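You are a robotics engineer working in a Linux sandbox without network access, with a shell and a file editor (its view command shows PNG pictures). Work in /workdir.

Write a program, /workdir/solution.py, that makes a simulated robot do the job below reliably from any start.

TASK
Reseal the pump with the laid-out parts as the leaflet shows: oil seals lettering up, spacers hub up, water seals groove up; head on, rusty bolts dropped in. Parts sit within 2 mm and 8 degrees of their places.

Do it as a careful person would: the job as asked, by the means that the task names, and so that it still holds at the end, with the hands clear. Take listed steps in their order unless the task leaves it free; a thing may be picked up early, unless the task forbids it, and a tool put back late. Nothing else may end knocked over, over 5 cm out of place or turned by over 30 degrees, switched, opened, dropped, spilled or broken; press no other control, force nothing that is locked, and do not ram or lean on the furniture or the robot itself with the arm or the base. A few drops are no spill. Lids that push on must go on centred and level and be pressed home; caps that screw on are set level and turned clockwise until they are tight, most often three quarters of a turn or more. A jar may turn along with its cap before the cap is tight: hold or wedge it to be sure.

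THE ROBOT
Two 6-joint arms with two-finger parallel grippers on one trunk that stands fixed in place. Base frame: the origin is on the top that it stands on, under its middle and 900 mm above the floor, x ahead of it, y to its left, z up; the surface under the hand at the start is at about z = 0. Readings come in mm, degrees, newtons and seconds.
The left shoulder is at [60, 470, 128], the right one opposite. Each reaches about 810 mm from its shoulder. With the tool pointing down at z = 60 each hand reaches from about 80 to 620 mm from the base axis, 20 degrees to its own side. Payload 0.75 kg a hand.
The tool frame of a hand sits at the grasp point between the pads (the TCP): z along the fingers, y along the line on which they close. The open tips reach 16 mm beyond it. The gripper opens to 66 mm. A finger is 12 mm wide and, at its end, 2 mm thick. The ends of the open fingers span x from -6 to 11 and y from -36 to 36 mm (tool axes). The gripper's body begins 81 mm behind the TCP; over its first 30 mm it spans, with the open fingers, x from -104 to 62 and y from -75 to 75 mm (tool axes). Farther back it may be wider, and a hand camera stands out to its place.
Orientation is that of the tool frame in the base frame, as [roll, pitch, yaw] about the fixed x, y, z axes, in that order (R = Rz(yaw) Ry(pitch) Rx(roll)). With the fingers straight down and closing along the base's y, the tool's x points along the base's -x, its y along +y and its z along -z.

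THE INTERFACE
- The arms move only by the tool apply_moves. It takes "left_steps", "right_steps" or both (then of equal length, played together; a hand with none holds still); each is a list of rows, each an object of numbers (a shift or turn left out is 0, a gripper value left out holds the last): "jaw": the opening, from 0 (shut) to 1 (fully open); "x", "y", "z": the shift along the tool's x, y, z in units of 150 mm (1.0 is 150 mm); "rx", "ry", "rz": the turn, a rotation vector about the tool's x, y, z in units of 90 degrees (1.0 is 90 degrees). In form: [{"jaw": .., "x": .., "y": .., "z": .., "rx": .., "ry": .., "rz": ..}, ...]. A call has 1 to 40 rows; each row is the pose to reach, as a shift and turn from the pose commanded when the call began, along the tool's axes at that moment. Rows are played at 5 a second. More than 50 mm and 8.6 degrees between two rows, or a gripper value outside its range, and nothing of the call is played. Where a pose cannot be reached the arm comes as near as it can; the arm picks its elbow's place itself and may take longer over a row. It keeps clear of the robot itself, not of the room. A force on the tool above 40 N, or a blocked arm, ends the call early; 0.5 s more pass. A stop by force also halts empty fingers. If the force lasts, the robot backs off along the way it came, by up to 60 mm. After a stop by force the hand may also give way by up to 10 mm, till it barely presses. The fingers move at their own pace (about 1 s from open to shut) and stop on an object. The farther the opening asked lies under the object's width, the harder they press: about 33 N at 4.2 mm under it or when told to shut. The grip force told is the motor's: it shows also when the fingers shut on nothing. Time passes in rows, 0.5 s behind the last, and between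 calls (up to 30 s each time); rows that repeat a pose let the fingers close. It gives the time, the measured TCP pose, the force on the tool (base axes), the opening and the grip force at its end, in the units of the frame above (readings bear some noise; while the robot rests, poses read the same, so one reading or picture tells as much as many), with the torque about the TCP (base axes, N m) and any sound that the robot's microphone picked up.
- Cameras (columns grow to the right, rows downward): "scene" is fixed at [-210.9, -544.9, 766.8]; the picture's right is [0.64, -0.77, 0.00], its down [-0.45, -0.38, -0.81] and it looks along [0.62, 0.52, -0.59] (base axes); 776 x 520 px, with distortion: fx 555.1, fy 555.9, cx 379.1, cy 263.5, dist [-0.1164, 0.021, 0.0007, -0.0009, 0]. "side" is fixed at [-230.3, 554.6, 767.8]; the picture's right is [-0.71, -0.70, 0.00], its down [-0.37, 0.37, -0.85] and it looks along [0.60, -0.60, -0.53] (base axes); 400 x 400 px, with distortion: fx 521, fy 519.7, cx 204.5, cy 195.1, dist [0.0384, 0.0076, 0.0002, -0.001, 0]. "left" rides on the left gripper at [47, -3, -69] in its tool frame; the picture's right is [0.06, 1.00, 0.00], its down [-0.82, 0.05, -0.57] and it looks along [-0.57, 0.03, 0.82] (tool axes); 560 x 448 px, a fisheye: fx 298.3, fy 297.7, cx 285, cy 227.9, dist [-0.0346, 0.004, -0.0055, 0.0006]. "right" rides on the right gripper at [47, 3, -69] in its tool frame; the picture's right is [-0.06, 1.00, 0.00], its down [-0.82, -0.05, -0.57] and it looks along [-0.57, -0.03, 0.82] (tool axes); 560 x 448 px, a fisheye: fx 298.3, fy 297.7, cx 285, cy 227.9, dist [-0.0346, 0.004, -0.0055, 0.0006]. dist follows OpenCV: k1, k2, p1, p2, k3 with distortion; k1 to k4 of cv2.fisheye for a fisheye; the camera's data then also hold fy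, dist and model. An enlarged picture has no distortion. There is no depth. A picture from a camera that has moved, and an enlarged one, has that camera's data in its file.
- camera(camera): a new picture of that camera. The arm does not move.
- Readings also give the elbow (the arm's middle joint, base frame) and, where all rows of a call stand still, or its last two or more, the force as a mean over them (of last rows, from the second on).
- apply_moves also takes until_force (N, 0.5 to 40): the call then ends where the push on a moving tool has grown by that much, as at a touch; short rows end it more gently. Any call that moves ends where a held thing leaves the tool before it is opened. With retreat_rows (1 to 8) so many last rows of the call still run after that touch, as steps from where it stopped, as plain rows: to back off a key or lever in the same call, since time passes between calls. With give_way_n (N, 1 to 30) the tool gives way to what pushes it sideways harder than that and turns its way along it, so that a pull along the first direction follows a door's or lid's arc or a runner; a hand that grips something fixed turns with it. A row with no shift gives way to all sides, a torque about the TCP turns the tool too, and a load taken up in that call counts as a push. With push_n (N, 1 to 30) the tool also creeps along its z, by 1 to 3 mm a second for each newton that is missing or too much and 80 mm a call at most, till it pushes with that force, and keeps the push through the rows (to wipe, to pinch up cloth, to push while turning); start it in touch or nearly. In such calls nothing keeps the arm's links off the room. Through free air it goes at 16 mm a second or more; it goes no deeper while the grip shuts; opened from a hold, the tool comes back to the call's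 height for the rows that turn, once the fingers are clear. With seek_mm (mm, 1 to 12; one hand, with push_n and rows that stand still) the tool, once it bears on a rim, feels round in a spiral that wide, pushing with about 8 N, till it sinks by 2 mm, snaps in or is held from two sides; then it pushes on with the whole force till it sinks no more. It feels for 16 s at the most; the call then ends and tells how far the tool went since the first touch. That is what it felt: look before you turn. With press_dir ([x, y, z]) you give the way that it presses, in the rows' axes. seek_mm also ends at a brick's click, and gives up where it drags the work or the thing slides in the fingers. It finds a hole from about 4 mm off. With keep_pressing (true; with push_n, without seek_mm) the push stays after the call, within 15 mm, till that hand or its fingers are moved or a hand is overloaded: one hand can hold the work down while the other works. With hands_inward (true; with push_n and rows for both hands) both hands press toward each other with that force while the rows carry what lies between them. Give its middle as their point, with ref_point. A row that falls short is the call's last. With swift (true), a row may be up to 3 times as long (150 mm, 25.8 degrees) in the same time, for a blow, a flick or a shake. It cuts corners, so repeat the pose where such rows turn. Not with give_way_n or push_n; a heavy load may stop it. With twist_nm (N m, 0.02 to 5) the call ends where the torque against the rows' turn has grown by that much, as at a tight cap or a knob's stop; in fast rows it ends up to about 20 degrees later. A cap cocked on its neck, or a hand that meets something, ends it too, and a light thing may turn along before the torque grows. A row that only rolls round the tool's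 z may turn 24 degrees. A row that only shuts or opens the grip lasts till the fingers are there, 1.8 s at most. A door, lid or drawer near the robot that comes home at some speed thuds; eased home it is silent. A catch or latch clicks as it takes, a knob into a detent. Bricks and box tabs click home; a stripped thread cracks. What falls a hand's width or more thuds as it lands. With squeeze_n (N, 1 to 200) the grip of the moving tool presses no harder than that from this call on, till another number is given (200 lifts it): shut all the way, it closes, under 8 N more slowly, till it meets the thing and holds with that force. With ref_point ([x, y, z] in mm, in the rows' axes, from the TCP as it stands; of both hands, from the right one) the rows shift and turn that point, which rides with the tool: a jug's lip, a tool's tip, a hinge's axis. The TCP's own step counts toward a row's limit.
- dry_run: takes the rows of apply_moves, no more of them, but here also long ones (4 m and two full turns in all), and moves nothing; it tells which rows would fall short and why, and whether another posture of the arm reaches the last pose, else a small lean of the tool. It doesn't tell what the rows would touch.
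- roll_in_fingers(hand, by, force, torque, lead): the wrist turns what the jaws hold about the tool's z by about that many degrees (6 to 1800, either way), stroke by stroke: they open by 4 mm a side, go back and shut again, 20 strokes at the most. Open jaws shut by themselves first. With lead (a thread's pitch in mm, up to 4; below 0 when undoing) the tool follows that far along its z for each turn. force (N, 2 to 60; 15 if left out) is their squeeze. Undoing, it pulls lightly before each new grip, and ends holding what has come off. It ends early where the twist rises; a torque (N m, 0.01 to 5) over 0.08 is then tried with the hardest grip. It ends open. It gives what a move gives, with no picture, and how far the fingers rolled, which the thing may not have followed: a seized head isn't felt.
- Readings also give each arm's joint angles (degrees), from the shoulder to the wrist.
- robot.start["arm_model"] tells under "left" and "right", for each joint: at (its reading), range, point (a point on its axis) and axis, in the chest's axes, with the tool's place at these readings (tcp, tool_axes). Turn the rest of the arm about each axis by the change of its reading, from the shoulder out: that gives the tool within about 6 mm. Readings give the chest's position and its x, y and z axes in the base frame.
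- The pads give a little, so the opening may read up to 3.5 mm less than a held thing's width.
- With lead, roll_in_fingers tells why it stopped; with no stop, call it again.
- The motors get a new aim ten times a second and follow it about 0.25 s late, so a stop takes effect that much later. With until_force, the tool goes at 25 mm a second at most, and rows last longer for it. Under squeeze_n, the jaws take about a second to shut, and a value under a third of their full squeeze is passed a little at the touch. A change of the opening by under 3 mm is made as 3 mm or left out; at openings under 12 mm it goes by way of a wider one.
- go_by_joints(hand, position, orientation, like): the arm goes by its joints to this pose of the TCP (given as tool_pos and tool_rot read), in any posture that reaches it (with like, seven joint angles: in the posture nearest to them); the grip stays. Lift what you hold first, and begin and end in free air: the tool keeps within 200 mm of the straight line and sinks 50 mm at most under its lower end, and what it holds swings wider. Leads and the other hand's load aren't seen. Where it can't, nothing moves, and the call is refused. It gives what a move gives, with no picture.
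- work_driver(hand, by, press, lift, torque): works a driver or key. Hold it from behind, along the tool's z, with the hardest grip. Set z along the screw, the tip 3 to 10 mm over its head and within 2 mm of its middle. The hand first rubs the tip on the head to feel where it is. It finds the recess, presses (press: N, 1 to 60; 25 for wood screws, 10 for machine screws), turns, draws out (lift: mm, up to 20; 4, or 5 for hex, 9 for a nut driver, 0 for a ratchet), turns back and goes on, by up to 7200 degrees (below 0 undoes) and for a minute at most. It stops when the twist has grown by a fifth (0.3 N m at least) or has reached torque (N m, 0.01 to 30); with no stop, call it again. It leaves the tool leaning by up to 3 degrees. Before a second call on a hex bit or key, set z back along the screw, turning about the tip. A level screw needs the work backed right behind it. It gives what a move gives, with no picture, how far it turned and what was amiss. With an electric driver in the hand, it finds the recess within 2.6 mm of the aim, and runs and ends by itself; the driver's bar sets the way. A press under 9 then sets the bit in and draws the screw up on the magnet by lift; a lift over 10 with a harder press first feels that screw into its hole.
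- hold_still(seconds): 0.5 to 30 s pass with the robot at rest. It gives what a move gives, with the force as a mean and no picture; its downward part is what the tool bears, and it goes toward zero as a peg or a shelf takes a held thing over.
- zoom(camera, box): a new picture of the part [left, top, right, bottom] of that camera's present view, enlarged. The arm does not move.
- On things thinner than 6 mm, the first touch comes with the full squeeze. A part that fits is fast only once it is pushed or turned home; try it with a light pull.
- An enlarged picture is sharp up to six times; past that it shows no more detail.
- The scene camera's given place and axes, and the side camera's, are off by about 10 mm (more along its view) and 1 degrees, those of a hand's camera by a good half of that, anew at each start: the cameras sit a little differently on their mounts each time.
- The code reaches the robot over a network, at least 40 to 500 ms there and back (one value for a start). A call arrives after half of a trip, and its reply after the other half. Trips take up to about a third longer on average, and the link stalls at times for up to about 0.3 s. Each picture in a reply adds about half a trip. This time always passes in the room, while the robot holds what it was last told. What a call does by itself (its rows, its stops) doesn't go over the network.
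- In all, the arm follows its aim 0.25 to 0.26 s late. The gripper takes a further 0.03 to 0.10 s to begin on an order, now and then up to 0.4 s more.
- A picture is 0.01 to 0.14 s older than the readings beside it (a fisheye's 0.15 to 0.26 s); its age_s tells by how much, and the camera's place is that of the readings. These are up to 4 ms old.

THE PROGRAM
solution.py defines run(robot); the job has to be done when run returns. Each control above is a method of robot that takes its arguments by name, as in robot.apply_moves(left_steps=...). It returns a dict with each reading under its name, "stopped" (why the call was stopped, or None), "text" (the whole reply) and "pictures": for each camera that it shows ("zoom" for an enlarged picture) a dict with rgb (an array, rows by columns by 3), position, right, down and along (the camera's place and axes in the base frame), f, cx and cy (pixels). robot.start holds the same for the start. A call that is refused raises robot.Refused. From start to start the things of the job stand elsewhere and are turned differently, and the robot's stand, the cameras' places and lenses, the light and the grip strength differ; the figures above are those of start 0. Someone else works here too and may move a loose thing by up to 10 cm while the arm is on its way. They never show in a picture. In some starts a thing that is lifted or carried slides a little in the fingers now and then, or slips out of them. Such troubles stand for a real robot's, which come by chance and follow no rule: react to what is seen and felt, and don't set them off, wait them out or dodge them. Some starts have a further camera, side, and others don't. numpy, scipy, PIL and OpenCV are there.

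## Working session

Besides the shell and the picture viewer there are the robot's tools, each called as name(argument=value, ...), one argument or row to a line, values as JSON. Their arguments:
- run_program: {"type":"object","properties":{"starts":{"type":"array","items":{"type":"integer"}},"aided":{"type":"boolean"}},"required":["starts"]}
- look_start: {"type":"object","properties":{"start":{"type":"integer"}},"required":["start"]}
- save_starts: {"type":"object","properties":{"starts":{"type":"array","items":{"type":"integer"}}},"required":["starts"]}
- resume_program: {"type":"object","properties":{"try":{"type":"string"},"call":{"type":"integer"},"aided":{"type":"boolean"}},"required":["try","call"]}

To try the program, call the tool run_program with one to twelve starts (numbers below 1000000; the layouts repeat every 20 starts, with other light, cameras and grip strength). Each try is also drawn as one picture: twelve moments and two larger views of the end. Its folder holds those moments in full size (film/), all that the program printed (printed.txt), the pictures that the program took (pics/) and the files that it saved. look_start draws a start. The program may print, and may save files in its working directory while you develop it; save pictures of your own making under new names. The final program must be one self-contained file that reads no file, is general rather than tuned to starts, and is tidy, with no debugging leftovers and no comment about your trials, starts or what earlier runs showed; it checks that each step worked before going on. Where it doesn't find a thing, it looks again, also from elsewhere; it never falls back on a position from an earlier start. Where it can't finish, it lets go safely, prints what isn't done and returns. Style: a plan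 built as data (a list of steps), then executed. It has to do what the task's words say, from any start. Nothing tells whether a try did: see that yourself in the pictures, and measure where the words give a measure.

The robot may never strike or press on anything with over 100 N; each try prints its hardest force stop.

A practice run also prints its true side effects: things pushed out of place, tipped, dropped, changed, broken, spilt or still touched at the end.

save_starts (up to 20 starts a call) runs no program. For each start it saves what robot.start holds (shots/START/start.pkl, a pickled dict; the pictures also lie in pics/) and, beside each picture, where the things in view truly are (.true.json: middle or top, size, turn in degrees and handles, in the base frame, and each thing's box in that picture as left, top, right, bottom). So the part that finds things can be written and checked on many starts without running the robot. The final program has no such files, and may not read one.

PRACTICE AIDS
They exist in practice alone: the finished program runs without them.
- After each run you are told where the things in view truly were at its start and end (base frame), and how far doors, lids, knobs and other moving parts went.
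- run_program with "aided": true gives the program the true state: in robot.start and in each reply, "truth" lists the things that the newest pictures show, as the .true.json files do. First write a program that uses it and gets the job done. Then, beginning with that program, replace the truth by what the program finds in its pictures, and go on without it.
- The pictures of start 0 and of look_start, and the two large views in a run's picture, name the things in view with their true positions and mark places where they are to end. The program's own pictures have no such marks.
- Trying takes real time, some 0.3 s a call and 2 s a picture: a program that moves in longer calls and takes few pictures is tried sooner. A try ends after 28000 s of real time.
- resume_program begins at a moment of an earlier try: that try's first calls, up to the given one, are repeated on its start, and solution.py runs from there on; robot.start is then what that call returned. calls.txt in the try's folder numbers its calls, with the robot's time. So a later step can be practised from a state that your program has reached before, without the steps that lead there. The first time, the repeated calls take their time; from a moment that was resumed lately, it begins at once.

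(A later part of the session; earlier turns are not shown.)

```bash
cd /workdir; cat dev/src/e_see.py dev/src/f_bench.py
```

```text
# ---------------------------------------------------------------- seeing the parts from close by

LEVEL = np.eye(3)
FIXED = 0.01


def shape_of(kind):
    return "spacer" if kind.endswith("spacer") else kind


def lying_bolt(middle, way):
    """The pose of a bolt on the bench whose head lies toward a heading from its middle."""
    rot = rot_z(way) @ rot_y(87)
    return Pose(middle + 17 * rot[:, 2], rot)


def resting(kind, spot, way):
    """The pose of a ring or bolt that lies at a spot of the bench top."""
    return lying_bolt(spot + 4.1 * UP, way) if kind == "bolt" else Pose(spot, rot_z(way))


def middle_of(kind, pose):
    return pose({"bolt": -17, "head": 24}.get(kind, 3) * UP)


def see_ring(picture, shape, rough, reach):
    """A ring that lies on the bench, level or with one side propped on something."""
    def fitted(start, tilt, reaches):
        return Fit([picture], partial(outline, feet=False), start, (2, 2, 2, tilt, tilt, FIXED), LEVEL, reaches, yellow)

    outline, yellow = partial(ring_outline, shape), float(shape == "spacer")
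    start, _ = best_match(picture, outline, [Pose(rough.p, LEVEL)], reach, 3, yellow=yellow)
    level, tilted = fitted(start, 1, (14, 8, 5, 3)), [fitted(start, 8, (18, 14, 10, 8, 5, 3))]
    if max(level.share, tilted[0].share) < 0.72:
        propped = [Pose(rough.p + 0.15 * tilt * UP, turn(np.cross(UP, low) * tilt))
                   for tilt in (9, 18) for low in spokes(10)]
        tilted.append(fitted(best_match(picture, outline, propped, reach, 3, yellow=yellow)[0], 6, (14, 10, 8, 5, 3)))
    return max([level] + tilted, key=lambda fit: fit.share + 0.06 * (fit is level))


def face_shades(picture, pose, radii, z):
    """Logarithms of the brightness on circles round a ring's axis: radius by angle."""
    points = pose(np.multiply.outer(radii, spokes(216)) + z * UP)
    return np.log(picture.sample(cv2.GaussianBlur(picture.gray(), (0, 0), 1.1), picture.project(points)) + 3)


def groove_depth(picture, pose):
    """How much darker the middle of a seal's face is than its inner lip."""
    lip, middle = (face_shades(picture, pose, radii, 4.9).mean(0) for radii in ((6.6, 6.9), (8.2, 8.5, 8.8)))
    return float(np.median(lip - middle))


def lettering(picture, pose):
    """How strongly the eight lettered panels of an oil seal show on a ring's face."""
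    shade = face_shades(picture, pose, np.linspace(7.7, 8.9, 5), 4.5).mean(0)
    ripple = np.clip(shade - ndimage.median_filter(shade, 31, mode="wrap"), -0.5, 0.5)
    return float(abs(np.fft.rfft(ripple)[8])) * 2 / len(ripple)


def see_seal(picture, rough, reach):
    """The fit and the kind of a dark ring on the bench; a plain washer has no kind."""
    water = see_ring(picture, "water seal", rough, reach)
    if water.share_of(3) > 0.7 and groove_depth(picture, water.pose) > 0.3:
        return water, "water seal"
    oil = see_ring(picture, "oil seal", rough, reach)
    return oil, "oil seal" if lettering(picture, oil.pose) > 0.1 else None


def brassiness(pictures, place):
    """How yellow a spacer is beside the bench top, over the views that are free of glare."""
    radii, values = np.arange(7, 23, 0.7), []
    for picture in pictures:
        uv = picture.project(place + 3 * UP + np.multiply.outer(radii, spokes(48)))
        if (25 < angle_between(picture.camera.p - place, UP) < 70 and picture.shows(uv).all()
                and picture.sample(picture.arm.open_view, uv).all()):
            rgb = picture.sample(picture.rgb.astype(np.float32), uv)
            yellow = np.log((rgb[..., 1] + 4) / (rgb[..., 2] + 4))
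            yellow = (yellow - np.median(yellow[radii > 17]))[radii < 13.5]
            brass = (yellow > 0.2) & (rgb[radii < 13.5].max(2) < 250)
            if brass.mean() > 0.4:
                values.append(np.median(yellow[brass]))
    return float(np.mean(values)) if values else math.nan


def see_bolt(picture, rough, reach):
    way, middle = heading(rough.rot[:, 2]), middle_of("bolt", rough)
    roughs = [lying_bolt(middle, way + back + d) for back in (0, 180) for d in range(-9, 10, 3)]
    start, _ = best_match(picture, bolt_outline, roughs, reach, 4)
    start = Fit([picture], bolt_outline, start, (2, 2, 1.5, 1, 1, 5)).pose
    return Fit([picture], bolt_outline, start, (2, 2, 1.2, 1.2, 1.2, 5), reaches=(6, 4, 3))


def see_head(picture, rough, reach, turns=range(-6, 7, 2)):
    """The standing head, and how clearly its fifth boss tells which way round it is."""
    start, _ = best_match(picture, head_outline, [Pose(rough.p, rot_z(d) @ rough.rot) for d in turns], reach, 2, yellow=1)
    fits = [Fit([picture], head_outline, Pose(start.p, rot_z(back) @ start.rot), (3, 3, 2, 0.3, 0.3, 3),
                reaches=(8, 6, 4, 3), yellow=1, least=0.04) for back in (0, 180)]
    return max(fits, key=lambda fit: fit.evidence(4)), abs(fits[0].evidence(4) - fits[1].evidence(4))


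def see_held_head(picture, hold):
    """The head between the fingers: it can slide down and swivel about the line on which they close."""
    rough, fits = picture.tool @ hold, []
    for slid in (1, 5, 9, 13, 17, -3):
        fits.append(Fit([picture], head_outline, rough.shifted(-slid * UP), (1, 1.5, 2, 2, 1, 1.5), rough.rot,
                        (14, 10, 8, 6, 4, 3), 1, 0.04))
        if fits[-1].share > 0.68:
            break
    return max(fits, key=lambda fit: fit.share)


def see_pump(pictures, rough, reach):
    roughs = [Pose(rough.p, rot_z(d) @ rough.rot) for d in range(-4, 5, 2)]
    start, _ = best_match(pictures[-1], pump_outline, roughs, reach, 2)
    return Fit(pictures, pump_outline, start, (3, 3, 3, 0.2, 0.2, 2), reaches=(10, 8, 6, 4, 3), least=0.03)


def see_held_ring(picture, shape, hold, plunger=None):
    """A ring between the fingers: it can slide along them and swivel about the line on which they close."""
    tool, yellow = picture.tool, float(shape == "spacer")
    squash = max(0.0, 1 - (picture.jaw + 0.3) / 21) if shape == "water seal" else 0.0

    def outline(pose, picture):
        whole = ring_outline(shape, pose, picture, plunger=plunger)
        whole.points = whole.points - squash * np.outer((whole.points - pose.p) @ tool.rot[:, 1], tool.rot[:, 1])
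        return whole

    roughs = [tool @ Pose(hold.p + z * UP, rot_y(tilt) @ hold.rot) for z in (-2, 0, 2) for tilt in (-12, 0, 12)]
    slid = tool.inv() @ best_match(picture, outline, roughs, 2.5, 3, yellow=yellow)[0]
    slid.p[1] = hold.p[1]
    fits = [Fit([picture], outline, tool @ start, (1.5, 0.5, 1.2, 1.5, 6, FIXED), tool.rot, reaches, yellow)
            for start, reaches in ((hold, (24, 18, 14, 10, 8, 5, 3)), (slid, (12, 10, 8, 5, 3)))]
    return fits[int(fits[1].share > fits[0].share + 0.03)]


def see_held_bolt(picture, hold):
    """A bolt whose head is between the fingers; as it can swivel there, its two ends are sought apart."""
    def outline(pose, picture, groups=(0, 1, 2, 3)):
        whole = Outline.join([bolt_outline(pose, picture), Outline.join([circle(3 * UP, 4.6, 32, group=1)], pose)])
        whole.contrast = whole.contrast * (whole.group != 1)
        whole.visible = whole.visible & np.isin(whole.group, groups)
        return whole

    def sight(groups, z, reach):
        point = rough(z * UP)
        scale = picture.focal[0] / norm(point - eye)
        scores, shifts = shift_scores(picture, outline(rough, picture, groups), reach * scale, 3)
        scores = scores - 0.12 * np.hypot(*np.meshgrid(shifts, shifts)) / (reach * scale)
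        row, column = np.unravel_index(scores.argmax(), scores.shape)
        return picture.camera.rot @ picture.rays(picture.project(point) + [shifts[column], shifts[row]])

    rough, eye = picture.tool @ hold, picture.camera.p
    head, ray = sight([1], 0, 4) * norm(rough.p - eye), sight([2, 3], -BOLT_LENGTH, 7)
    tip = ray * (ray @ head + math.sqrt(max(BOLT_LENGTH ** 2 - norm(np.cross(ray, head)) ** 2, 0)))
    start = Pose(eye + head, swing(rough.rot[:, 2], head - tip) @ rough.rot)
    return Fit([picture], outline, start, (0.8, 0.6, 0.8, 2, 2, 2), picture.tool.rot, (7, 5, 3))


def see_boss(picture, rough, reach):
    """The top of one of the head's bosses, with its hole."""
    start, _ = best_match(picture, boss_outline, [Pose(rough, LEVEL)], reach, 2, yellow=1)
    return Fit([picture], boss_outline, start, (1, 1, 0.7, FIXED, FIXED, FIXED), reaches=(8, 6, 4, 3), yellow=1, least=0.04)


def steel_share(picture, point, offsets, dark=0):
    """How many spots near a point (mm toward the camera, sideways and up) show steel, not brass or its glare."""
    spots = point + np.array(list(product(*offsets))) @ rot_z(heading(picture.camera.p - point)).T
    light, yellow = picture.sample(edge_channels(picture), picture.project(spots)[None])[0].T
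    return float(np.mean((yellow < 0.14) & (light < 150) | (light < dark)))


def covers_far_side(picture, boss):
    """Whether a bolt hides the far side of a boss's top; in the shade it mirrors the brass."""
    return steel_share(picture, boss, ((-5.5, -4.5), (-1.2, 0, 1.2), [0]), 45) > 0.6


def shank_in_boss(picture, boss):
    """Whether a bolt's shank covers the far side of a boss's top and leaves its near side free."""
    note("shank", covers_far_side(picture, boss), steel_share(picture, boss, ((4.8, 5.6), (-1.2, 0, 1.2), [0])))
    return covers_far_side(picture, boss) and steel_share(picture, boss, ((4.8, 5.6), (-1.2, 0, 1.2), [0])) < 0.4


def see_dropped_bolt(picture, boss):
    """Whether a boss is "empty", or its bolt is "standing" on the pump's top or is "down"."""
    (down, lead), (standing, rival) = (
        best_match(picture, partial(filled_boss_outline, height), [Pose(boss, LEVEL)], 4, 2, yellow=1)
        for height in (0, STANDING_HEIGHT))
    note("standing", lead, rival)
    if not covers_far_side(picture, (down if lead > rival else standing).p):
        return "empty"
    return "down" if lead > rival + 0.18 else "standing"


def see_plunger(picture, top, floor, slides):
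    """The top of a plunger that may have slid by any of these heights; rings hide it up to a floor."""
    def outline(pose, picture):
        return plunger_outline(pose, picture, min(10.0, pose.p[2] - floor))

    start, _ = best_match(picture, outline, [Pose(top + z * UP, LEVEL) for z in slides], 1.0, 2)
    return Fit([picture], outline, start, (0.7, 0.7, 0.2 * np.ptp(slides) + 0.1, FIXED, FIXED, FIXED),
               reaches=(8, 6, 4, 3), least=0.03)


def see_threaded_ring(picture, shape, top, seat):
    """A ring on a plunger: level at any height down to its seat, or hanging askew from the plunger's top."""
    outline, yellow = partial(ring_outline, shape, plunger=top), float(shape == "spacer")
    level = [Pose(np.r_[top[:2], z], LEVEL) for z in np.arange(seat - 1, top[2] + 1, 0.7)]
    askew = [Pose(top + 0.7 * low - (1 + 0.07 * tilt) * UP, turn(np.cross(UP, low) * tilt))
             for tilt in (7, 14, 21, 28, 35) for low in spokes(16)]
    starts = [best_match(picture, outline, roughs, reach, 2, yellow=yellow)[0] for roughs, reach in ((level, 0.6), (askew, 2.5))]
    fits = [Fit([picture], outline, start, (0.8, 0.8, 3, 6, 6, FIXED), reaches=(12, 10, 8, 6, 4, 3), yellow=yellow)
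            for start in starts]
    return fits[int(fits[1].share > fits[0].share + 0.03)]
# ---------------------------------------------------------------- what stands on the bench

TRUNK_ROOM = 50.0  # round the robot's own trunk
PUMP_HEIGHT = 81.0
PUMP_BOXES = [(-66, 66, -97, 97, 14), (-45, 45, -68, 68, 82), (-8, 8, -38, 38, 103), (-50, 50, 68, 135, 100)]
HEAD_BOXES = [(-30, 30, -67, 67, 25), (-10, 10, -67, 67, 48), (-11, 11, -42, 42, 58)]


class Part:
    """A loose part: where it lies, or how a hand holds it."""

    def __init__(self, kind, pose):
        self.kind, self.pose, self.fitted = kind, pose, False
        self.hold = self.first_hold = None

    @property
    def middle(self):
        return middle_of(self.kind, self.pose)


def disc(radius):
    return cv2.getStructuringElement(cv2.MORPH_ELLIPSE, (2 * radius + 1, 2 * radius + 1))


def finger_points(jaw):
    """Points on the fingers, in the tool's frame."""
    return np.array([TIP + (x * (6 + 0.15 * back), side * (jaw / 2 + out * min(2 + 0.5 * back, 38)), -back)
                     for back in (0, 4, 9, 16, 25, 36, 50, 65, 80) for x in (-1, -0.5, 0, 0.5, 1)
                     for side in (-1, 1) for out in (0, 1)])


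BODY = np.array([(x, y, z) for x in np.linspace(-62, 62, 7) for y in np.linspace(-75, 75, 8) for z in (-81, -125)]
                + [(x, y, z) for x in (-104, -83) for y in (-30, -10, 10, 30) for z in (-81, -125)]
                + [(x, y, z) for x in (30, 50, 70) for y in (-22, 0, 22) for z in (-64, -90)]
                + [(45 * x, 45 * y, z) for x, y, _ in spokes(8) for z in (-160, -200)], float)


class Bench:
    """A map of heights: the pump, the parts and all else that the survey showed."""

    def __init__(self, chart, pump, parts):
        self.low, self.pump, self.parts = chart.low, pump, parts
        self.clutter = np.zeros(chart.dark.shape, np.float32)
        known = cv2.dilate(np.uint8(self.heights() > 0), disc(3))
        brass = cv2.dilate(known, disc(25)) & cv2.dilate(np.uint8(chart.yellow > 0.08), disc(3))
        taken = cv2.morphologyEx(np.uint8(chart.taken()) & ~(known | brass), cv2.MORPH_OPEN, disc(1))
        broad = taken & cv2.dilate(cv2.morphologyEx(taken, cv2.MORPH_OPEN, disc(16)), disc(8))
        rim = np.ones_like(taken)
        rim[1:-35, 1:-1] = chart.views[1:-35, 1:-1] == 0
        self.clutter += np.maximum(7 * taken, 19 * broad)
        self.clutter[(rim & taken) > 0] = 100

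    def draw_boxes(self, heights, pose, boxes, foot):
        for x0, x1, y0, y1, top in sorted(boxes, key=lambda box: box[4]):
            corners = pose([(x0, y0, 0), (x1, y0, 0), (x1, y1, 0), (x0, y1, 0)])[:, :2] - self.low
            cv2.fillConvexPoly(heights, np.int32(np.round(corners[:, ::-1])), float(foot + top))

    def heights(self, but=None):
        heights = self.clutter.copy()
        self.draw_boxes(heights, self.pump, PUMP_BOXES, 0)
        for part in self.parts:
            if part is but or part.hold is not None:
                continue
            if part.kind == "head":
                self.draw_boxes(heights, part.pose, HEAD_BOXES, part.pose.p[2])
                continue
            ends = part.pose(np.outer((0, -34) if part.kind == "bolt" else (0, 0), UP))
            width, top = {"bolt": (9, 5), "spacer": (26, 8)}.get(shape_of(part.kind), (21, 5))
            layer = np.zeros_like(heights)
            cv2.line(layer, *np.int32(np.round(ends[:, 1::-1] - self.low[::-1])).tolist(), float(ends[0, 2] + top), width)
            heights = np.maximum(heights, layer)
        return heights

    def under(self, image, points):
        """A map's values under these points."""
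        index = np.clip(np.round(points[..., :2] - self.low).astype(int), 0, np.array(image.shape) - 1)
        return image[index[..., 0], index[..., 1]]

    def room(self, but=None):
        """How far each spot lies from the nearest thing and from the map's edge."""
        return ndimage.distance_transform_edt(np.pad(self.heights(but)[1:-1, 1:-1] == 0, 1))


class Clearance:
    """Judges poses of a hand against the heights on the bench."""

    def __init__(self, bench, jaw, but=None):
        self.under, self.heights = bench.under, bench.heights(but)
        self.near = cv2.dilate(self.heights, disc(3))
        self.wide = cv2.dilate(self.heights, disc(10))
        self.fingers = finger_points(jaw)

    def clear(self, points, gap):
        return bool((points[:, 2] > self.under(self.wide, points) + gap).all() and radial(points).min() > TRUNK_ROOM)

    def cost(self, pose):
        """Grows as the fingers come near small things; infinite if the hand would strike something."""
        fingers, body = pose(self.fingers), pose(BODY)
        near = self.under(self.near, fingers)
        if not self.clear(body, 5) or ((near > 12) & (near > fingers[:, 2])).any():
            return math.inf
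        height = np.maximum(fingers[:, 2], 0.1)
        return 3.0 * (self.under(self.heights, fingers) > height).sum() + 0.7 * (near > height).sum()

    def passes(self, poses, load):
        """Whether the hand, and these points of its load, can swing through these poses."""
        return self.clear(np.concatenate([pose(np.r_[self.fingers, BODY, load]) for pose in poses]), 12)

    def shows(self, camera, point):
        """Whether nothing stands between a camera and the neighbourhood of a point."""
        sight = point + np.linspace(0.1, 0.9, 25)[:, None] * (camera - point)
        return bool((self.under(self.wide, sight) < np.maximum(sight[:, 2], 15)).all())
```

```bash
cd /workdir; cat dev/src/g_stock.py dev/src/h_handle.py
```

```text
# ---------------------------------------------------------------- taking stock

NO_LOAD = np.zeros((0, 3))
SPACERS = ("scuffed spacer", "clean spacer", "clean spacer")


def cheapest(options, surcharge=lambda option: 0.0):
    """Of tuples that begin with a cost, the cheapest with its surcharge added; None if all are infinite."""
    best = (math.inf,)
    for option in sorted(options, key=lambda option: option[0]):
        if option[0] >= best[0]:
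            break
        cost = option[0] + surcharge(option)
        if cost < best[0]:
            best = (cost,) + option[1:]
    return best if best[0] < math.inf else None


class Workcell:
    """The two arms and what they know of the bench."""

    def __init__(self, robot):
        self.left, self.right = self.arms = [Arm(robot, hand) for hand in HANDS]
        self.left.other, self.right.other = self.right, self.left
        self.parts, self.bench, self.pump, self.active = [], None, None, None
        self.level, self.surveys = 0.0, 0
        self.spacer_tops, self.bosses, self.bolt_views = {}, {}, {}

    # -- moving about

    def use(self, arm):
        """Get the other arm out of the way."""
        if self.active not in (None, arm):
            park(self.active)
        self.active = arm

    def go(self, arm, goal, jaw=None, load=NO_LOAD, pace=35.0):
        """Travel to a true pose, as low as the things on the way allow."""
        self.use(arm)
        clearance = Clearance(self.bench, max(arm.jaw, jaw or 0))
        for _ in range(3):
            for height in range(30, 250, 20):
                legs = arm.route(goal, height, pace)
                swing_over = arm.steps(legs[-3][0], legs[-2][0], 12, False)
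                if clearance.passes([arm.true_pose(q) for q in swing_over], load):
                    break
            stopped = arm.follow(legs, jaw)
            if not stopped or (stopped == OUT_OF_REACH and norm(arm.true_pose().p - goal.p) < 12):
                return
        raise Failed("the %s arm was stopped on its way" % arm.hand)

    def view(self, point, distance, arms=None, yaws=range(-180, 180, 15), slant=18.0):
        """Bring a hand camera to look at a point from about this slant; gives the arm."""
        def blocked(option):
            _, arm, pose = option
            return 0.0 if clearance.passes([pose], NO_LOAD) and clearance.shows(pose(arm.mount.p), point) else math.inf

        clearance, options = Clearance(self.bench, OPEN), []
        for arm, yaw, lean, aim in product(arms or self.arms, yaws, range(-40, 21, 10), (TIP, TIP + 22 * EX)):
            sight = unit(aim - arm.mount.p)
            pose = pose_at(point, arm.mount.p + distance * sight, attitude(yaw, lean))
            q = arm.joints(pose)
            if q is not None:
                cost = arm.strain(q) + 0.6 * abs(angle_between(pose.rot @ sight, -UP) - slant)
                options.append((cost + 0.03 * np.abs(q - arm.q).max() + 8 * (arm is not self.active), arm, pose))
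        best = cheapest(options, blocked)
        if best is None:
            if distance > 260:
                raise Failed("no hand can get a view of %s" % np.round(point))
            return self.view(point, distance + 30, arms, yaws, slant)
        self.go(best[1], best[2], OPEN)
        return best[1]

    # -- the survey

    def survey(self):
        """Pictures of the whole bench; the first ones calibrate the arms, later ones come from elsewhere."""
        pictures = []
        if self.bench is None:
            for arm in self.arms:
                arm.take_command()
            self.active = self.left
        for arm in reversed(self.arms):
            self.use(arm)
            for pose in survey_poses(arm, self.surveys):
                if self.bench is None:
                    arm.travel(pose, 150)
                else:
                    while not Clearance(self.bench, OPEN).passes([pose], NO_LOAD):
                        pose = pose.shifted(20 * UP)
                    if arm.margin(arm.joints(pose)) < 3:
                        continue
                    self.go(arm, pose, OPEN)
                pictures.append(arm.look())
        self.surveys += 1
        if self.bench is None:
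            calibrate(self.arms, pictures)
        return pictures

    def take_stock(self):
        """Survey the bench and make out the parts that are new or have moved."""
        pictures = self.survey()
        chart = Map(pictures, self.level + 3)
        measured = self.pump is not None
        if not measured:
            middle, yaw, score = chart.pump()
            if score < 0.4:
                raise Lost("the pump was not found")
        pump = self.pump if measured else Pose(middle + PUMP_HEIGHT * UP, rot_z(yaw))
        before = [part for part in self.parts if not part.fitted]
        self.parts = [part for part in self.parts if part.fitted]
        for seen in self.candidates(chart, pump):
            same = [part for part in before if part.kind.endswith(seen.kind) and radial(part.middle - seen.middle) < 7]
            self.parts.append(same[0] if same else seen)
        self.name_spacers(pictures)
        self.bench = Bench(chart, pump, self.parts)
        if not measured:
            self.measure_pump()
        self.name_seals()
        self.bench = Bench(chart, self.pump, self.parts)
        note("stock", [(p.kind, p.middle) for p in self.parts])

    def candidates(self, chart, pump):
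        """What the map shows of loose parts, clear of the pump and the head."""
        def loose(spot):
            x, y, _ = pump.inv()(spot)
            return (abs(x) > 66 or not -97 < y < 140) and not any((np.abs(head.pose.inv()(spot))[:2] < (32, 68)).all()
                                                                  for head in heads)

        heads, table = [], self.level * UP
        middle, yaw, score = chart.head()
        if score > 0.45 and not self.count("head", fitted=True):
            heads.append(Part("head", Pose(middle + table, rot_z(yaw))))
        parts = list(heads)
        for kind, found, count in (("seal", chart.seals(), 9), ("spacer", chart.spacers(), 3), ("bolt", chart.bolts(), 5)):
            found = [spot for spot in found if loose(spot[0])]
            for spot in [spot for spot in found if spot[1] > 0.45 * found[0][1]][:count - self.count(kind, fitted=True)]:
                parts.append(Part(kind, resting(kind, spot[0] + table, spot[2] if kind == "bolt" else 0)))
        return parts

    def count(self, kind, fitted=None):
        return sum(part.kind.endswith(kind) and fitted in (None, part.fitted) for part in self.parts)

    def name_spacers(self, pictures):
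        """Of the spacers without a name, the dullest is the scuffed one if that is missing."""
        names = list(SPACERS)
        for part in self.parts:
            if part.kind in names:
                names.remove(part.kind)
        nameless = [(brassiness(pictures, part.pose.p), part) for part in self.parts if part.kind == "spacer"]
        note("spacers", [(b, p.pose.p) for b, p in nameless])
        if len(set(names)) == 1 or (len(nameless) == len(names) and not any(math.isnan(b) for b, _ in nameless)):
            for name, (_, part) in zip(names, sorted(nameless, key=lambda pair: pair[0])):
                part.kind = name

    def name_seals(self):
        """Look at the dark rings from close by, the likeliest first, till six seals are known."""
        while self.count("oil seal") < 3 or self.count("water seal") < 3:
            nameless = [part for part in self.parts if part.kind == "seal"]
            if not nameless:
                break
            part = max(nameless[:max(1, 6 - self.count(" seal"))], key=lambda part: part.pose.p[1])
            fit, kind = see_seal(self.view(part.middle, 125).zoom(part.middle, 22), part.pose, 6)
            note("inspect", kind, part.pose.p, fit.pose.p, angle_between(fit.pose.rot[:, 2], UP), fit.share)
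            part.kind, part.pose = kind or "seal", fit.pose
            if kind is None:
                self.parts.remove(part)
        self.parts[:] = [part for part in self.parts if part.kind != "seal"]
        levels = [part.pose.p[2] for part in self.parts if part.kind.endswith("seal") and not part.fitted]
        if len(levels) > 3:
            change = float(np.median(levels)) - self.level
            self.level += change
            for part in self.parts:
                if not part.fitted and not part.kind.endswith("seal"):
                    part.pose = part.pose.shifted(change * UP)

    def measure_pump(self):
        pictures, pump = [], self.bench.pump
        for yaw, slant, reach in ((-90, 17, 24), (-45, 27, 5)):
            self.view(pump.p, 175, [self.left], [heading(pump.rot[:, 0]) + yaw], slant)
            pictures.append(self.left.zoom(pump(np.r_[HOLES, PLUNGERS]), reach + 5))
            fit = see_pump(pictures, pump, reach)
            pump = fit.pose
            note("pump", pump.p, heading(pump.rot[:, 0]), fit.share, [fit.share_of(k) for k in range(6)])
        if fit.share < 0.45:
            raise Lost("the pump's holes and plungers were not made out")
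        self.pump = self.bench.pump = pump
        self.plungers = pump(PLUNGERS)
# ---------------------------------------------------------------- picking up and putting down

# A spacer is taken by its hub, the fingertips resting on its flange. A water seal is too soft for a
# squeeze: the fingers are set a little under its width.
Grip = namedtuple("Grip", "width opening level top squeeze")
GRIPS = {"oil seal": Grip(20.0, 29, 0.2, 1.0, 12), "spacer": Grip(18.5, 23, 2.9, 4.5, 15),
         "water seal": Grip(21.0, 30, 0.2, 1.0, None), "bolt": Grip(10.0, 19, 0.0, 0.0, FULL_SQUEEZE)}
FITTING_LEANS = {"ring": range(-10, 6, 5), "bolt": [-35]}
CARRYING_LEANS = range(-45, 11, 5)
HELD, WELL_SEEN = 0.3, 0.5  # shares of a held part's outline


def grip_of(part):
    return GRIPS[shape_of(part.kind)]


def grasp_pose(part, yaw, lean, roll=0.0):
    """The tool's pose for taking a part, with the lower corner of the fingertips at their level."""
    rot, sine = turn(roll * rot_z(yaw)[:, 0]) @ attitude(yaw, lean), math.sin(math.radians(lean))
    if part.kind == "bolt":
        return pose_at(part.pose.p + 0.1 * abs(roll) * UP, TIP + (-3 * sine, 0, -5.4 + 3.3 * abs(sine)), rot)
    shift = 4.8 * np.clip(-sine / 0.57, -1, 1)
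    level = grip_of(part).level + (6 - abs(shift)) * abs(sine)
    axis = part.pose.rot[:, 2] if angle_between(part.pose.rot[:, 2], UP) > 7 else UP
    return pose_at(part.pose.p + level * axis, TIP + shift * EX, swing(UP, axis) @ rot)


def load_points(part):
    """The lowest points of a held part, in the tool's frame."""
    return part.hold(np.outer((0, -BOLT_LENGTH), UP) if part.kind == "bolt" else 13 * spokes(4))


def suits_fitting(part):
    """Whether a part points the right way in the fingers."""
    x, y, z = -part.hold.rot[:, 2]
    if part.kind == "bolt":
        return x < 0 and 0.4 < z < 0.85 and abs(y) < 0.25
    return abs(x) < 0.3 and abs(y) < 0.1


class Handler(Workcell):
    """Takes rings and bolts from the bench and moves them on it."""

    def best_grasp(self, part, arms, leans):
        """Cost, arm, yaw, lean and roll of the best way to take a part; None if there is none."""
        clearance = Clearance(self.bench, grip_of(part).width + 9, part)
        yaws, rolls = range(-180, 180, 10), [0]
        if part.kind == "bolt":
            yaws = [heading(-part.pose.rot[:, 2])]
            if leans is CARRYING_LEANS:
                yaws, rolls, leans = yaws + [yaws[0] + 180], range(-18, 19, 6), range(-45, 31, 5)
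        options = []
        for arm, yaw, lean, roll in product(arms, yaws, leans, rolls):
            pose = grasp_pose(part, yaw, lean, roll)
            cost = arm.strain(arm.joints(pose)) + 0.12 * abs(lean) + 0.7 * abs(roll)
            options.append((cost, pose, arm, yaw, lean, roll))
        best = cheapest(options, lambda option: clearance.cost(option[1]))
        return best and (best[0],) + best[2:]

    def relocate(self, part, picture):
        """Find a part on the bench anew in a close picture."""
        shape = shape_of(part.kind)
        fit = see_bolt(picture, part.pose, 7) if shape == "bolt" else see_ring(picture, shape, part.pose, 7)
        note("relocate", part.kind, fit.pose.p, fit.pose.p - part.pose.p, angle_between(fit.pose.rot[:, 2], UP), fit.share)
        if fit.share < 0.45:
            raise Lost("the %s is not where it lay" % part.kind)
        part.pose = fit.pose

    def hover(self, part, arm, *angles):
        """Look at a part from just behind the pose in which it is taken."""
        goal = grasp_pose(part, *angles)
        back = goal.rot @ unit(arm.mount.p - TIP)
        self.go(arm, goal.shifted(min(22 / back[2], 36) * back), grip_of(part).width + 16)
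        self.relocate(part, arm.zoom(part.middle, 30 if part.kind == "bolt" else 22))

    def straddle(self, part, arm, goal):
        """Lower the open fingers round a part. They come down on an arc, so they aim at the part's top."""
        opening, top = grip_of(part).opening, grip_of(part).top
        aim, level = goal.shifted(top * UP), goal(TIP)[2]
        arm.follow([(arm.above(aim, 11 - top / 2), 12, True)], opening)
        arm.align(TIP, aim(TIP), 0.8)
        arm.lower(TIP, level - 0.8 * (part.kind == "bolt"), urges=1)
        if shape_of(part.kind) == "spacer" and arm.true_pose()(TIP)[2] > level + 3.2:
            note("on the hub", arm.true_pose()(TIP) - goal(TIP))
            arm.lower(TIP, level + 9)  # a finger stands on the hub: open wider and push the hub to the middle
            arm.grip(opening + 7)
            arm.lower(TIP, level + 2.6)
            arm.grip(opening - 1.5)
            arm.lower(TIP, level, urges=1)

    def pick(self, part, arm, yaw, lean, roll):
        """Take a part from the bench; gives how well it is seen in the fingers."""
        if part.kind == "bolt":
            yaw += wrap(2 * (heading(part.pose.rot[:, 2]) - yaw)) / 2
        goal = grasp_pose(part, yaw, lean, roll)
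        self.straddle(part, arm, goal)
        note("down", arm.true_pose()(TIP) - goal(TIP), arm.hand, yaw, lean, roll)
        if part.kind == "bolt":  # the fingertips on the bench tell its depth in the picture
            sight, higher = arm.true_pose()(arm.mount.p) - part.pose.p, arm.true_pose()(TIP)[2] - goal(TIP)[2]
            part.pose = part.pose.shifted(sight / sight[2] * np.clip(0.8 * higher - 0.2, -1, 2.5))
        return self.take(part, arm)

    def close_on(self, part, arm):
        width, opening, _, _, squeeze = grip_of(part)
        if squeeze:
            return arm.grip(0, squeeze)
        for under in (1.3, 1.8, 2.4):
            arm.grip(width - under)
            if arm.jaw < width - 0.5:
                return
            arm.grip(opening)

    def take(self, part, arm):
        """Close the fingers on a part that is between them and lift it; gives how surely it is held.

        The opening tells that a bolt is held by its head; a ring is looked at.
        """
        self.close_on(part, arm)
        taken_at = arm.true_pose()
        part.hold = taken_at.inv() @ part.pose
        part.hold.p[1] = TIP[1]
        part.first_hold = part.hold
        arm.move(taken_at.shifted(5 * UP), taken_at.shifted(20 * UP), pace=5)
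        share = float(self.is_gripped(part, arm))
        if share and part.kind != "bolt":
            share = self.measure_hold(part, arm, arm.zoom(arm.true_pose()(load_points(part)), 9))
        if share < HELD:
            note("not held", part.kind, arm.jaw)
            if arm.jaw > 0.5:
                arm.move(taken_at.shifted(4 * UP), pace=5)
            self.release(part, arm)
        return share

    def is_gripped(self, part, arm):
        return arm.jaw > 0.72 * grip_of(part).width

    def check_held(self, part, arm):
        if not self.is_gripped(part, arm):
            part.hold = None
            raise Lost("the %s has slipped out of the fingers" % part.kind)

    def measure_hold(self, part, arm, picture, plunger=None):
        """Measure how a part sits in the fingers; gives how well it is seen."""
        shape = shape_of(part.kind)
        fit = see_held_bolt(picture, part.hold) if shape == "bolt" else see_held_ring(picture, shape, part.hold, plunger)
        hold, share = picture.tool.inv() @ fit.pose, fit.share * self.is_gripped(part, arm)
        note("hold", part.kind, hold.p, hold.p - part.hold.p, angle_between(hold.rot[:, 2], part.hold.rot[:, 2]), fit.share, "jaw", arm.jaw)
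        if share >= HELD:
            part.hold = hold
        return share

    def release(self, part, arm, rise=20.0):
        width, opening, _, _, _ = grip_of(part)
        arm.grip(max(arm.jaw, width) + min(7, opening - width))
        part.hold = None
        arm.rise(rise, 6)

    def free_spot(self, part, arm):
        """The pose on the bench to which an arm can bring the part it holds and where the left hand takes it well."""
        room, clearance = self.bench.room(), Clearance(self.bench, grip_of(part).width + 9)
        bolt, here, unhold = part.kind == "bolt", arm.true_pose().p, part.hold.inv()

        def ease(option):
            laid = option[1]
            way = heading(-laid.pose.rot[:, 2]) if bolt else heading(laid.pose.p - self.left.kin.shoulder)
            pose, again = laid.pose @ unhold, grasp_pose(laid, way, -35 * bolt)
            cost = 0.5 * (arm.strain(arm.joints(pose)) + self.left.strain(self.left.joints(again)))
            return cost if cost == math.inf else cost + clearance.cost(pose) + clearance.cost(again)

        options = []
        for x, y in product(range(130, 500, 12), range(-60, 440, 12)):
            spot = vec(x, y, self.level)
            for way in range(0, 360, 30) if self.bench.under(room, spot) > 20 else ():
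                laid = Part(part.kind, resting(part.kind, spot, way))
                gap = self.bench.under(room, laid.pose(np.outer((0, -17, -34) if bolt else (0,), UP))).min()
                if gap > 20:
                    options.append((max(0, 38 - gap) + 0.03 * radial(spot - here), laid))
        best = cheapest(options, ease)
        return (best[1] if best else part).pose

    def put_down(self, part, arm):
        if part.kind == "bolt":  # if it has swivelled, the bench turns it back
            part.hold = part.first_hold
        laid = self.free_spot(part, arm)
        goal = laid @ part.hold.inv()
        self.go(arm, goal.shifted(12 * UP), load=load_points(part))
        arm.lower(TIP, goal(TIP)[2] - 1.5)
        part.pose = Pose(np.r_[arm.true_pose()(part.hold.p)[:2], laid.p[2]], laid.rot)
        note("put down", part.pose.p, (goal(TIP) - arm.true_pose()(TIP)))
        self.release(part, arm)

    def choose_grasp(self, part, moves):
        """The arm and its angles for fitting a part, or else for moving it to a better spot."""
        direct = self.best_grasp(part, [self.left], FITTING_LEANS["bolt" if part.kind == "bolt" else "ring"])
        if direct and direct[0] < 15 + 4 * (part.kind == "bolt") + 10 * moves:
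            return direct[1:]
        carry = self.best_grasp(part, self.arms, CARRYING_LEANS)
        if carry is None:
            raise Failed("no hand can take the %s" % part.kind)
        return (direct if direct and direct[0] < carry[0] + 15 else carry)[1:]

    def fetch(self, part):
        """Get a part into the left hand, held as it has to be for fitting."""
        for moves in range(6):
            grasp, axis = self.choose_grasp(part, moves), part.pose.rot[:, 2]
            self.hover(part, *grasp)
            if axis @ part.pose.rot[:, 2] < 0:  # a bolt lies the other way round
                grasp = self.choose_grasp(part, moves)
                self.hover(part, *grasp)
            arm, share = grasp[0], self.pick(part, *grasp)
            if share > WELL_SEEN and arm is self.left and suits_fitting(part):
                return
            if share >= HELD:
                self.put_down(part, arm)
        raise Lost("the %s could not be gripped well" % part.kind)
```

```bash
cd /workdir; cat dev/src/i_rings.py dev/src/z_plan.py
```

```text
# ---------------------------------------------------------------- fitting the rings

SEATS = {"oil seal": 0.0, "spacer": 4.6}  # above the pump's top
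SPACER_HEIGHT = 8.1
# The way of a ring onto a plunger's top: mm toward its low side, mm up, degrees of tilt.
HOOK = [(2.2, 3.5, 30), (2.2, -1.2, 30), (-1.8, -1.2, 30), (-1.8, -2, 15), (-1.3, -2.8, 0)]


class RingFitter(Handler):
    """Puts rings on the plungers."""

    def seat(self, part, index):
        z = self.spacer_tops[index] if part.kind == "water seal" else self.pump.p[2] + SEATS[shape_of(part.kind)]
        return np.r_[self.plungers[index, :2], z]

    def along_pump(self, lean=0.0):
        """The attitude in which the fingers close across the row of plungers."""
        return attitude(heading(-self.pump.rot[:, 1]), lean)

    def ring_over(self, part, index, beyond, up, tilt):
        """The tool's pose that holds a ring beyond and above a plunger's top, its far side tilted down."""
        ahead = -self.pump.rot[:, 1]
        rot = self.along_pump(math.degrees(math.asin(part.hold.rot[0, 2])))
        rot = turn(np.cross(UP, ahead) * tilt) @ swing(rot @ part.hold.rot[:, 2], UP) @ rot
        return pose_at(self.plungers[index] + beyond * ahead + up * UP, part.hold.p, rot)

    def take_aim(self, part, index, tilt, heights):
        """Measure the held ring and its plunger, whose top is at one of these heights, in one picture."""
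        arm = self.left
        for _ in range(3):
            if part.hold is None:
                self.fetch(part)
            self.go(arm, self.ring_over(part, index, 16, 16, tilt), load=load_points(part))
            self.check_held(part, arm)
            picture = arm.zoom([self.plungers[index], arm.true_pose()(part.hold.p)], 15)
            share = self.measure_hold(part, arm, picture)
            if share > WELL_SEEN and suits_fitting(part):
                top = np.r_[self.plungers[index, :2], self.pump.p[2]]
                fit = see_plunger(picture, top, self.seat(part, index)[2], heights)
                note("plunger", index, self.pump.inv()(fit.pose.p), fit.share)
                if fit.share > 0.3:
                    self.plungers[index] = fit.pose.p
                return
            self.put_down(part, arm)
        raise Lost("the %s does not stay in the fingers" % part.kind)

    def hook_on(self, part, index):
        """Hook the bore of a tilted ring over its plunger and level it; gives whether it then slides down."""
        arm, top, at = self.left, self.plungers[index], partial(self.ring_over, part, index)
        beyond, _, tilt = HOOK[0]
        arm.move(at(beyond, 13, tilt), at(beyond, 9, tilt), pace=6)
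        arm.align(part.hold.p, at(*HOOK[1])(part.hold.p), 0.8, 4)
        stop = self.pump.p[2] + PLUNGER_STOP - top[2]
        arm.move(*[at(*step) for step in HOOK], at(0, stop - 8, 0), pace=1.5, rest=2)
        felt = arm.true_pose()(part.hold.p) - top
        share = self.measure_hold(part, arm, arm.zoom(top, 19), top)
        ring = arm.true_pose() @ part.hold
        note("hooked", felt, ring.p - top, angle_between(ring.rot[:, 2], UP), arm.reading["left_ft_force"])
        return (share >= HELD and max(felt[2], ring.p[2] - top[2]) < stop - 4.2 and radial(ring.p - top) < 3
                and angle_between(ring.rot[:, 2], UP) < 15)

    def look_at_seat(self, part, index):
        """Find a ring on its plunger; gives its offset from its seat and its tilt."""
        arm, top, seat = self.left, self.plungers[index], self.seat(part, index)
        middle = (seat + top) / 2
        for yaw in (0, 40, -30):
            arm.move(pose_at(middle, TIP + 38 * unit(TIP - arm.mount.p), rot_z(yaw) @ self.along_pump(-5)), jaw=40, pace=12)
            fit = see_threaded_ring(arm.zoom(middle, 22), shape_of(part.kind), top, seat[2])
            offset, tilt = fit.pose.p - seat, angle_between(fit.pose.rot[:, 2], UP)
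            note("RESULT", part.kind, index, offset, "tilt", tilt, int(heading(fit.pose.rot[:, 2])), fit.share)
            if fit.share > 0.45:
                part.pose = fit.pose
                return offset, tilt
        raise Lost("the %s is not on its plunger" % part.kind)

    def take_off(self, part):
        """Take a ring that sits askew, the fingers closing along the line about which it is tilted."""
        arm, axis, yaw = self.left, part.pose.rot[:, 2], heading(-self.pump.rot[:, 1])
        width, opening, level, _, _ = grip_of(part)
        if angle_between(axis, UP) > 8:
            yaw = min(heading(axis), heading(-axis), key=lambda way: abs(wrap(way - yaw - 40)))
        rot = swing(UP, unit(axis + UP) if angle_between(axis, UP) > 15 else axis) @ attitude(yaw)
        goal = pose_at(part.pose.p + level * axis, TIP, rot)
        arm.move(goal.shifted(28 * UP), goal.shifted(10 * UP), jaw=min(opening, width + 7), pace=10)
        arm.align(TIP, goal(TIP), 0.6)
        arm.lower(TIP, goal(TIP)[2], urges=1)
        return self.take(part, arm) >= HELD

    def thread_ring(self, part, index):
        """Bring an oil seal or a spacer down its plunger; the fingers open only at the seat."""
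        arm, on_plunger = self.left, False
        if part.kind == "oil seal":
            self.push_in_plunger(index, self.pump.p[2] + PLUNGER_STOP)
        for attempt in range(8):
            if not on_plunger:
                self.take_aim(part, index, 11, np.arange(13.5, 22.6 if attempt else 15.1, 0.75))
                if self.hook_on(part, index):
                    arm.rise(self.seat(part, index)[2] - 2 - arm.true_pose()(part.hold.p)[2], 3, rest=2)
                    note("seat", arm.true_pose()(part.hold.p) - self.seat(part, index), arm.reading["left_ft_force"])
                elif self.is_gripped(part, arm):
                    arm.rise(22)
                    if self.is_gripped(part, arm):
                        continue
                self.release(part, arm, max(self.plungers[index, 2] + 6 - arm.true_pose()(TIP)[2], 5))
            offset, tilt = self.look_at_seat(part, index)
            if offset[2] < 3 and radial(offset) < 2 and tilt < 8:
                self.spacer_tops[index] = part.pose.p[2] + SPACER_HEIGHT
                return
            on_plunger = not self.take_off(part)
        raise Failed("the %s does not go onto its plunger" % part.kind)

    def push_in_plunger(self, index, stop):
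        """A plunger that stands far out gives way under a hard ring and wedges a soft one."""
        arm, top = self.left, self.plungers[index]
        self.go(arm, pose_at(np.r_[top[:2], self.pump.p[2] + 28], TIP, self.along_pump()), 0)
        for push in (7, 10, 14):
            arm.lower(TIP, stop - push, 2, rest=3)
            note("pushed in", index, arm.true_pose()(TIP) - np.r_[top[:2], stop], arm.reading["left_ft_force"])
            if arm.true_pose()(TIP)[2] < stop + 1.2:
                break
        top[2] = stop
        arm.rise(14)

    def lay_on(self, part, index):
        """Set a level ring down on its seat; the hand gives way outward as it bears down."""
        arm, seat = self.left, self.seat(part, index)
        goal = self.ring_over(part, index, 0, seat[2] - self.plungers[index, 2], 0)
        arm.follow([(arm.above(goal, 16), 6, True), (arm.above(goal, 7), 3, False)])
        drift = 0.5 * unit((seat - arm.kin.shoulder) * [1, 1, 0])
        for landing in range(4):
            if landing:
                arm.lower(part.hold.p, seat[2] + 6)
            arm.align(part.hold.p, seat - drift, 0.45, 8)
            arm.lower(part.hold.p, seat[2] - 1.2, 1.5, rest=2)
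            miss = (arm.true_pose()(part.hold.p) - seat) * [1, 1, 0]
            note("laid", arm.true_pose()(part.hold.p) - seat, arm.jaw)
            if norm(miss) < 0.85:
                break
            drift += 0.4 * miss
        self.release(part, arm, 12)

    def rub_in(self, part, index):
        """Press lightly on a ring that rests on its plunger's edge, and draw it about till it sinks."""
        arm, seat = self.left, self.seat(part, index)
        offset = (part.pose.p - seat) * [1, 1, 0]

        def tips_at(shift, z):
            return pose_at(seat + shift + z * UP, TIP, self.along_pump())

        arm.move(tips_at(offset, 20), tips_at(offset, 12), jaw=15, pace=8)
        arm.align(TIP, seat + offset + 6 * UP, 0.6, 4)
        arm.lower(TIP, seat[2] + 3.2, 1.5)
        note("rub", arm.true_pose()(TIP) - seat, arm.jaw)
        ways = np.r_[[-unit(offset)], spokes(8) @ rot_z(heading(-offset)).T, [0 * UP]]
        arm.move(*[tips_at(2.3 * way, 3.2) for way in ways], pace=1.2)
        note("rubbed", arm.true_pose()(TIP) - seat)
        arm.rise(12)

    def lay_ring(self, part, index):
        """Put a water seal on its spacer, round the end of the plunger."""
        self.push_in_plunger(index, self.spacer_tops[index] + PLUNGER_STOP - SEATS["spacer"] - SPACER_HEIGHT)
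        on_plunger = False
        for attempt in range(6):
            if not on_plunger:
                self.take_aim(part, index, 0, [self.plungers[index, 2] - self.pump.p[2]])
                self.lay_on(part, index)
            for rubs in range(3):
                offset, tilt = self.look_at_seat(part, index)
                slack = 1 + 0.15 * attempt
                if offset[2] < slack and radial(offset) < slack and tilt < 3 * slack:
                    return
                if rubs == 2 or radial(offset) > 1.2:
                    break
                self.rub_in(part, index)
            on_plunger = not self.take_off(part)
        raise Failed("the %s does not go onto its plunger" % part.kind)
# ---------------------------------------------------------------- the plan

class Mechanic(BoltFitter):
    """Carries out the steps of the plan."""

    def empty_hands(self):
        for part in self.parts:
            if part.hold is not None and part.kind == "head":
                self.set_head_back(part, self.active)
            elif part.hold is not None:
                self.put_down(part, self.active)

    def choose(self, kind):
        parts = [part for part in self.parts if part.kind == kind and not part.fitted]
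        if not parts:
            raise Lost("no %s was found" % kind)
        return min(parts, key=lambda part: radial(part.middle - self.left.kin.shoulder))

    def perform(self, step):
        """Do one step; where something is not found, look round again and start the step anew."""
        trouble = None
        for _ in range(4):
            try:
                if trouble or self.pump is None:
                    self.empty_hands()
                    self.take_stock()
                if step.kind is None:
                    return step.action(self)
                part = self.choose(step.kind)
                step.action(self, part, step.place)
                part.fitted = True
                return
            except Lost as lost:
                note("LOST", lost)
                trouble = lost
        raise trouble

    def stand_clear(self):
        self.empty_hands()
        for arm in self.arms:
            park(arm)


Step = namedtuple("Step", "name action kind place", defaults=(None, None))
PLAN = ([Step("oil seal on plunger %d" % (k + 1), Mechanic.thread_ring, "oil seal", k) for k in range(3)]
        + [Step("%s on plunger %d" % (kind, k + 1), Mechanic.thread_ring, kind, k) for k, kind in enumerate(SPACERS)]
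        + [Step("water seal on plunger %d" % (k + 1), Mechanic.lay_ring, "water seal", k) for k in range(3)]
        + [Step("head on the pump", Mechanic.fit_head, "head")]
        + [Step("bolt in boss %d" % (k + 1), Mechanic.drop_bolt, "bolt", k) for k in range(5)]
        + [Step("all bolts down", Mechanic.settle_bolts)])


def run(robot):
    mechanic, steps = Mechanic(robot), list(PLAN)
    try:
        while steps:
            mechanic.perform(steps[0])
            steps.pop(0)
    except Exception as trouble:
        print("Stopped: %s. Not done: %s." % (trouble, ", ".join(step.name for step in steps)))
    try:
        mechanic.stand_clear()
    except (Failed, robot.Refused) as trouble:
        print("The hands could not stand clear: %s." % trouble)
```

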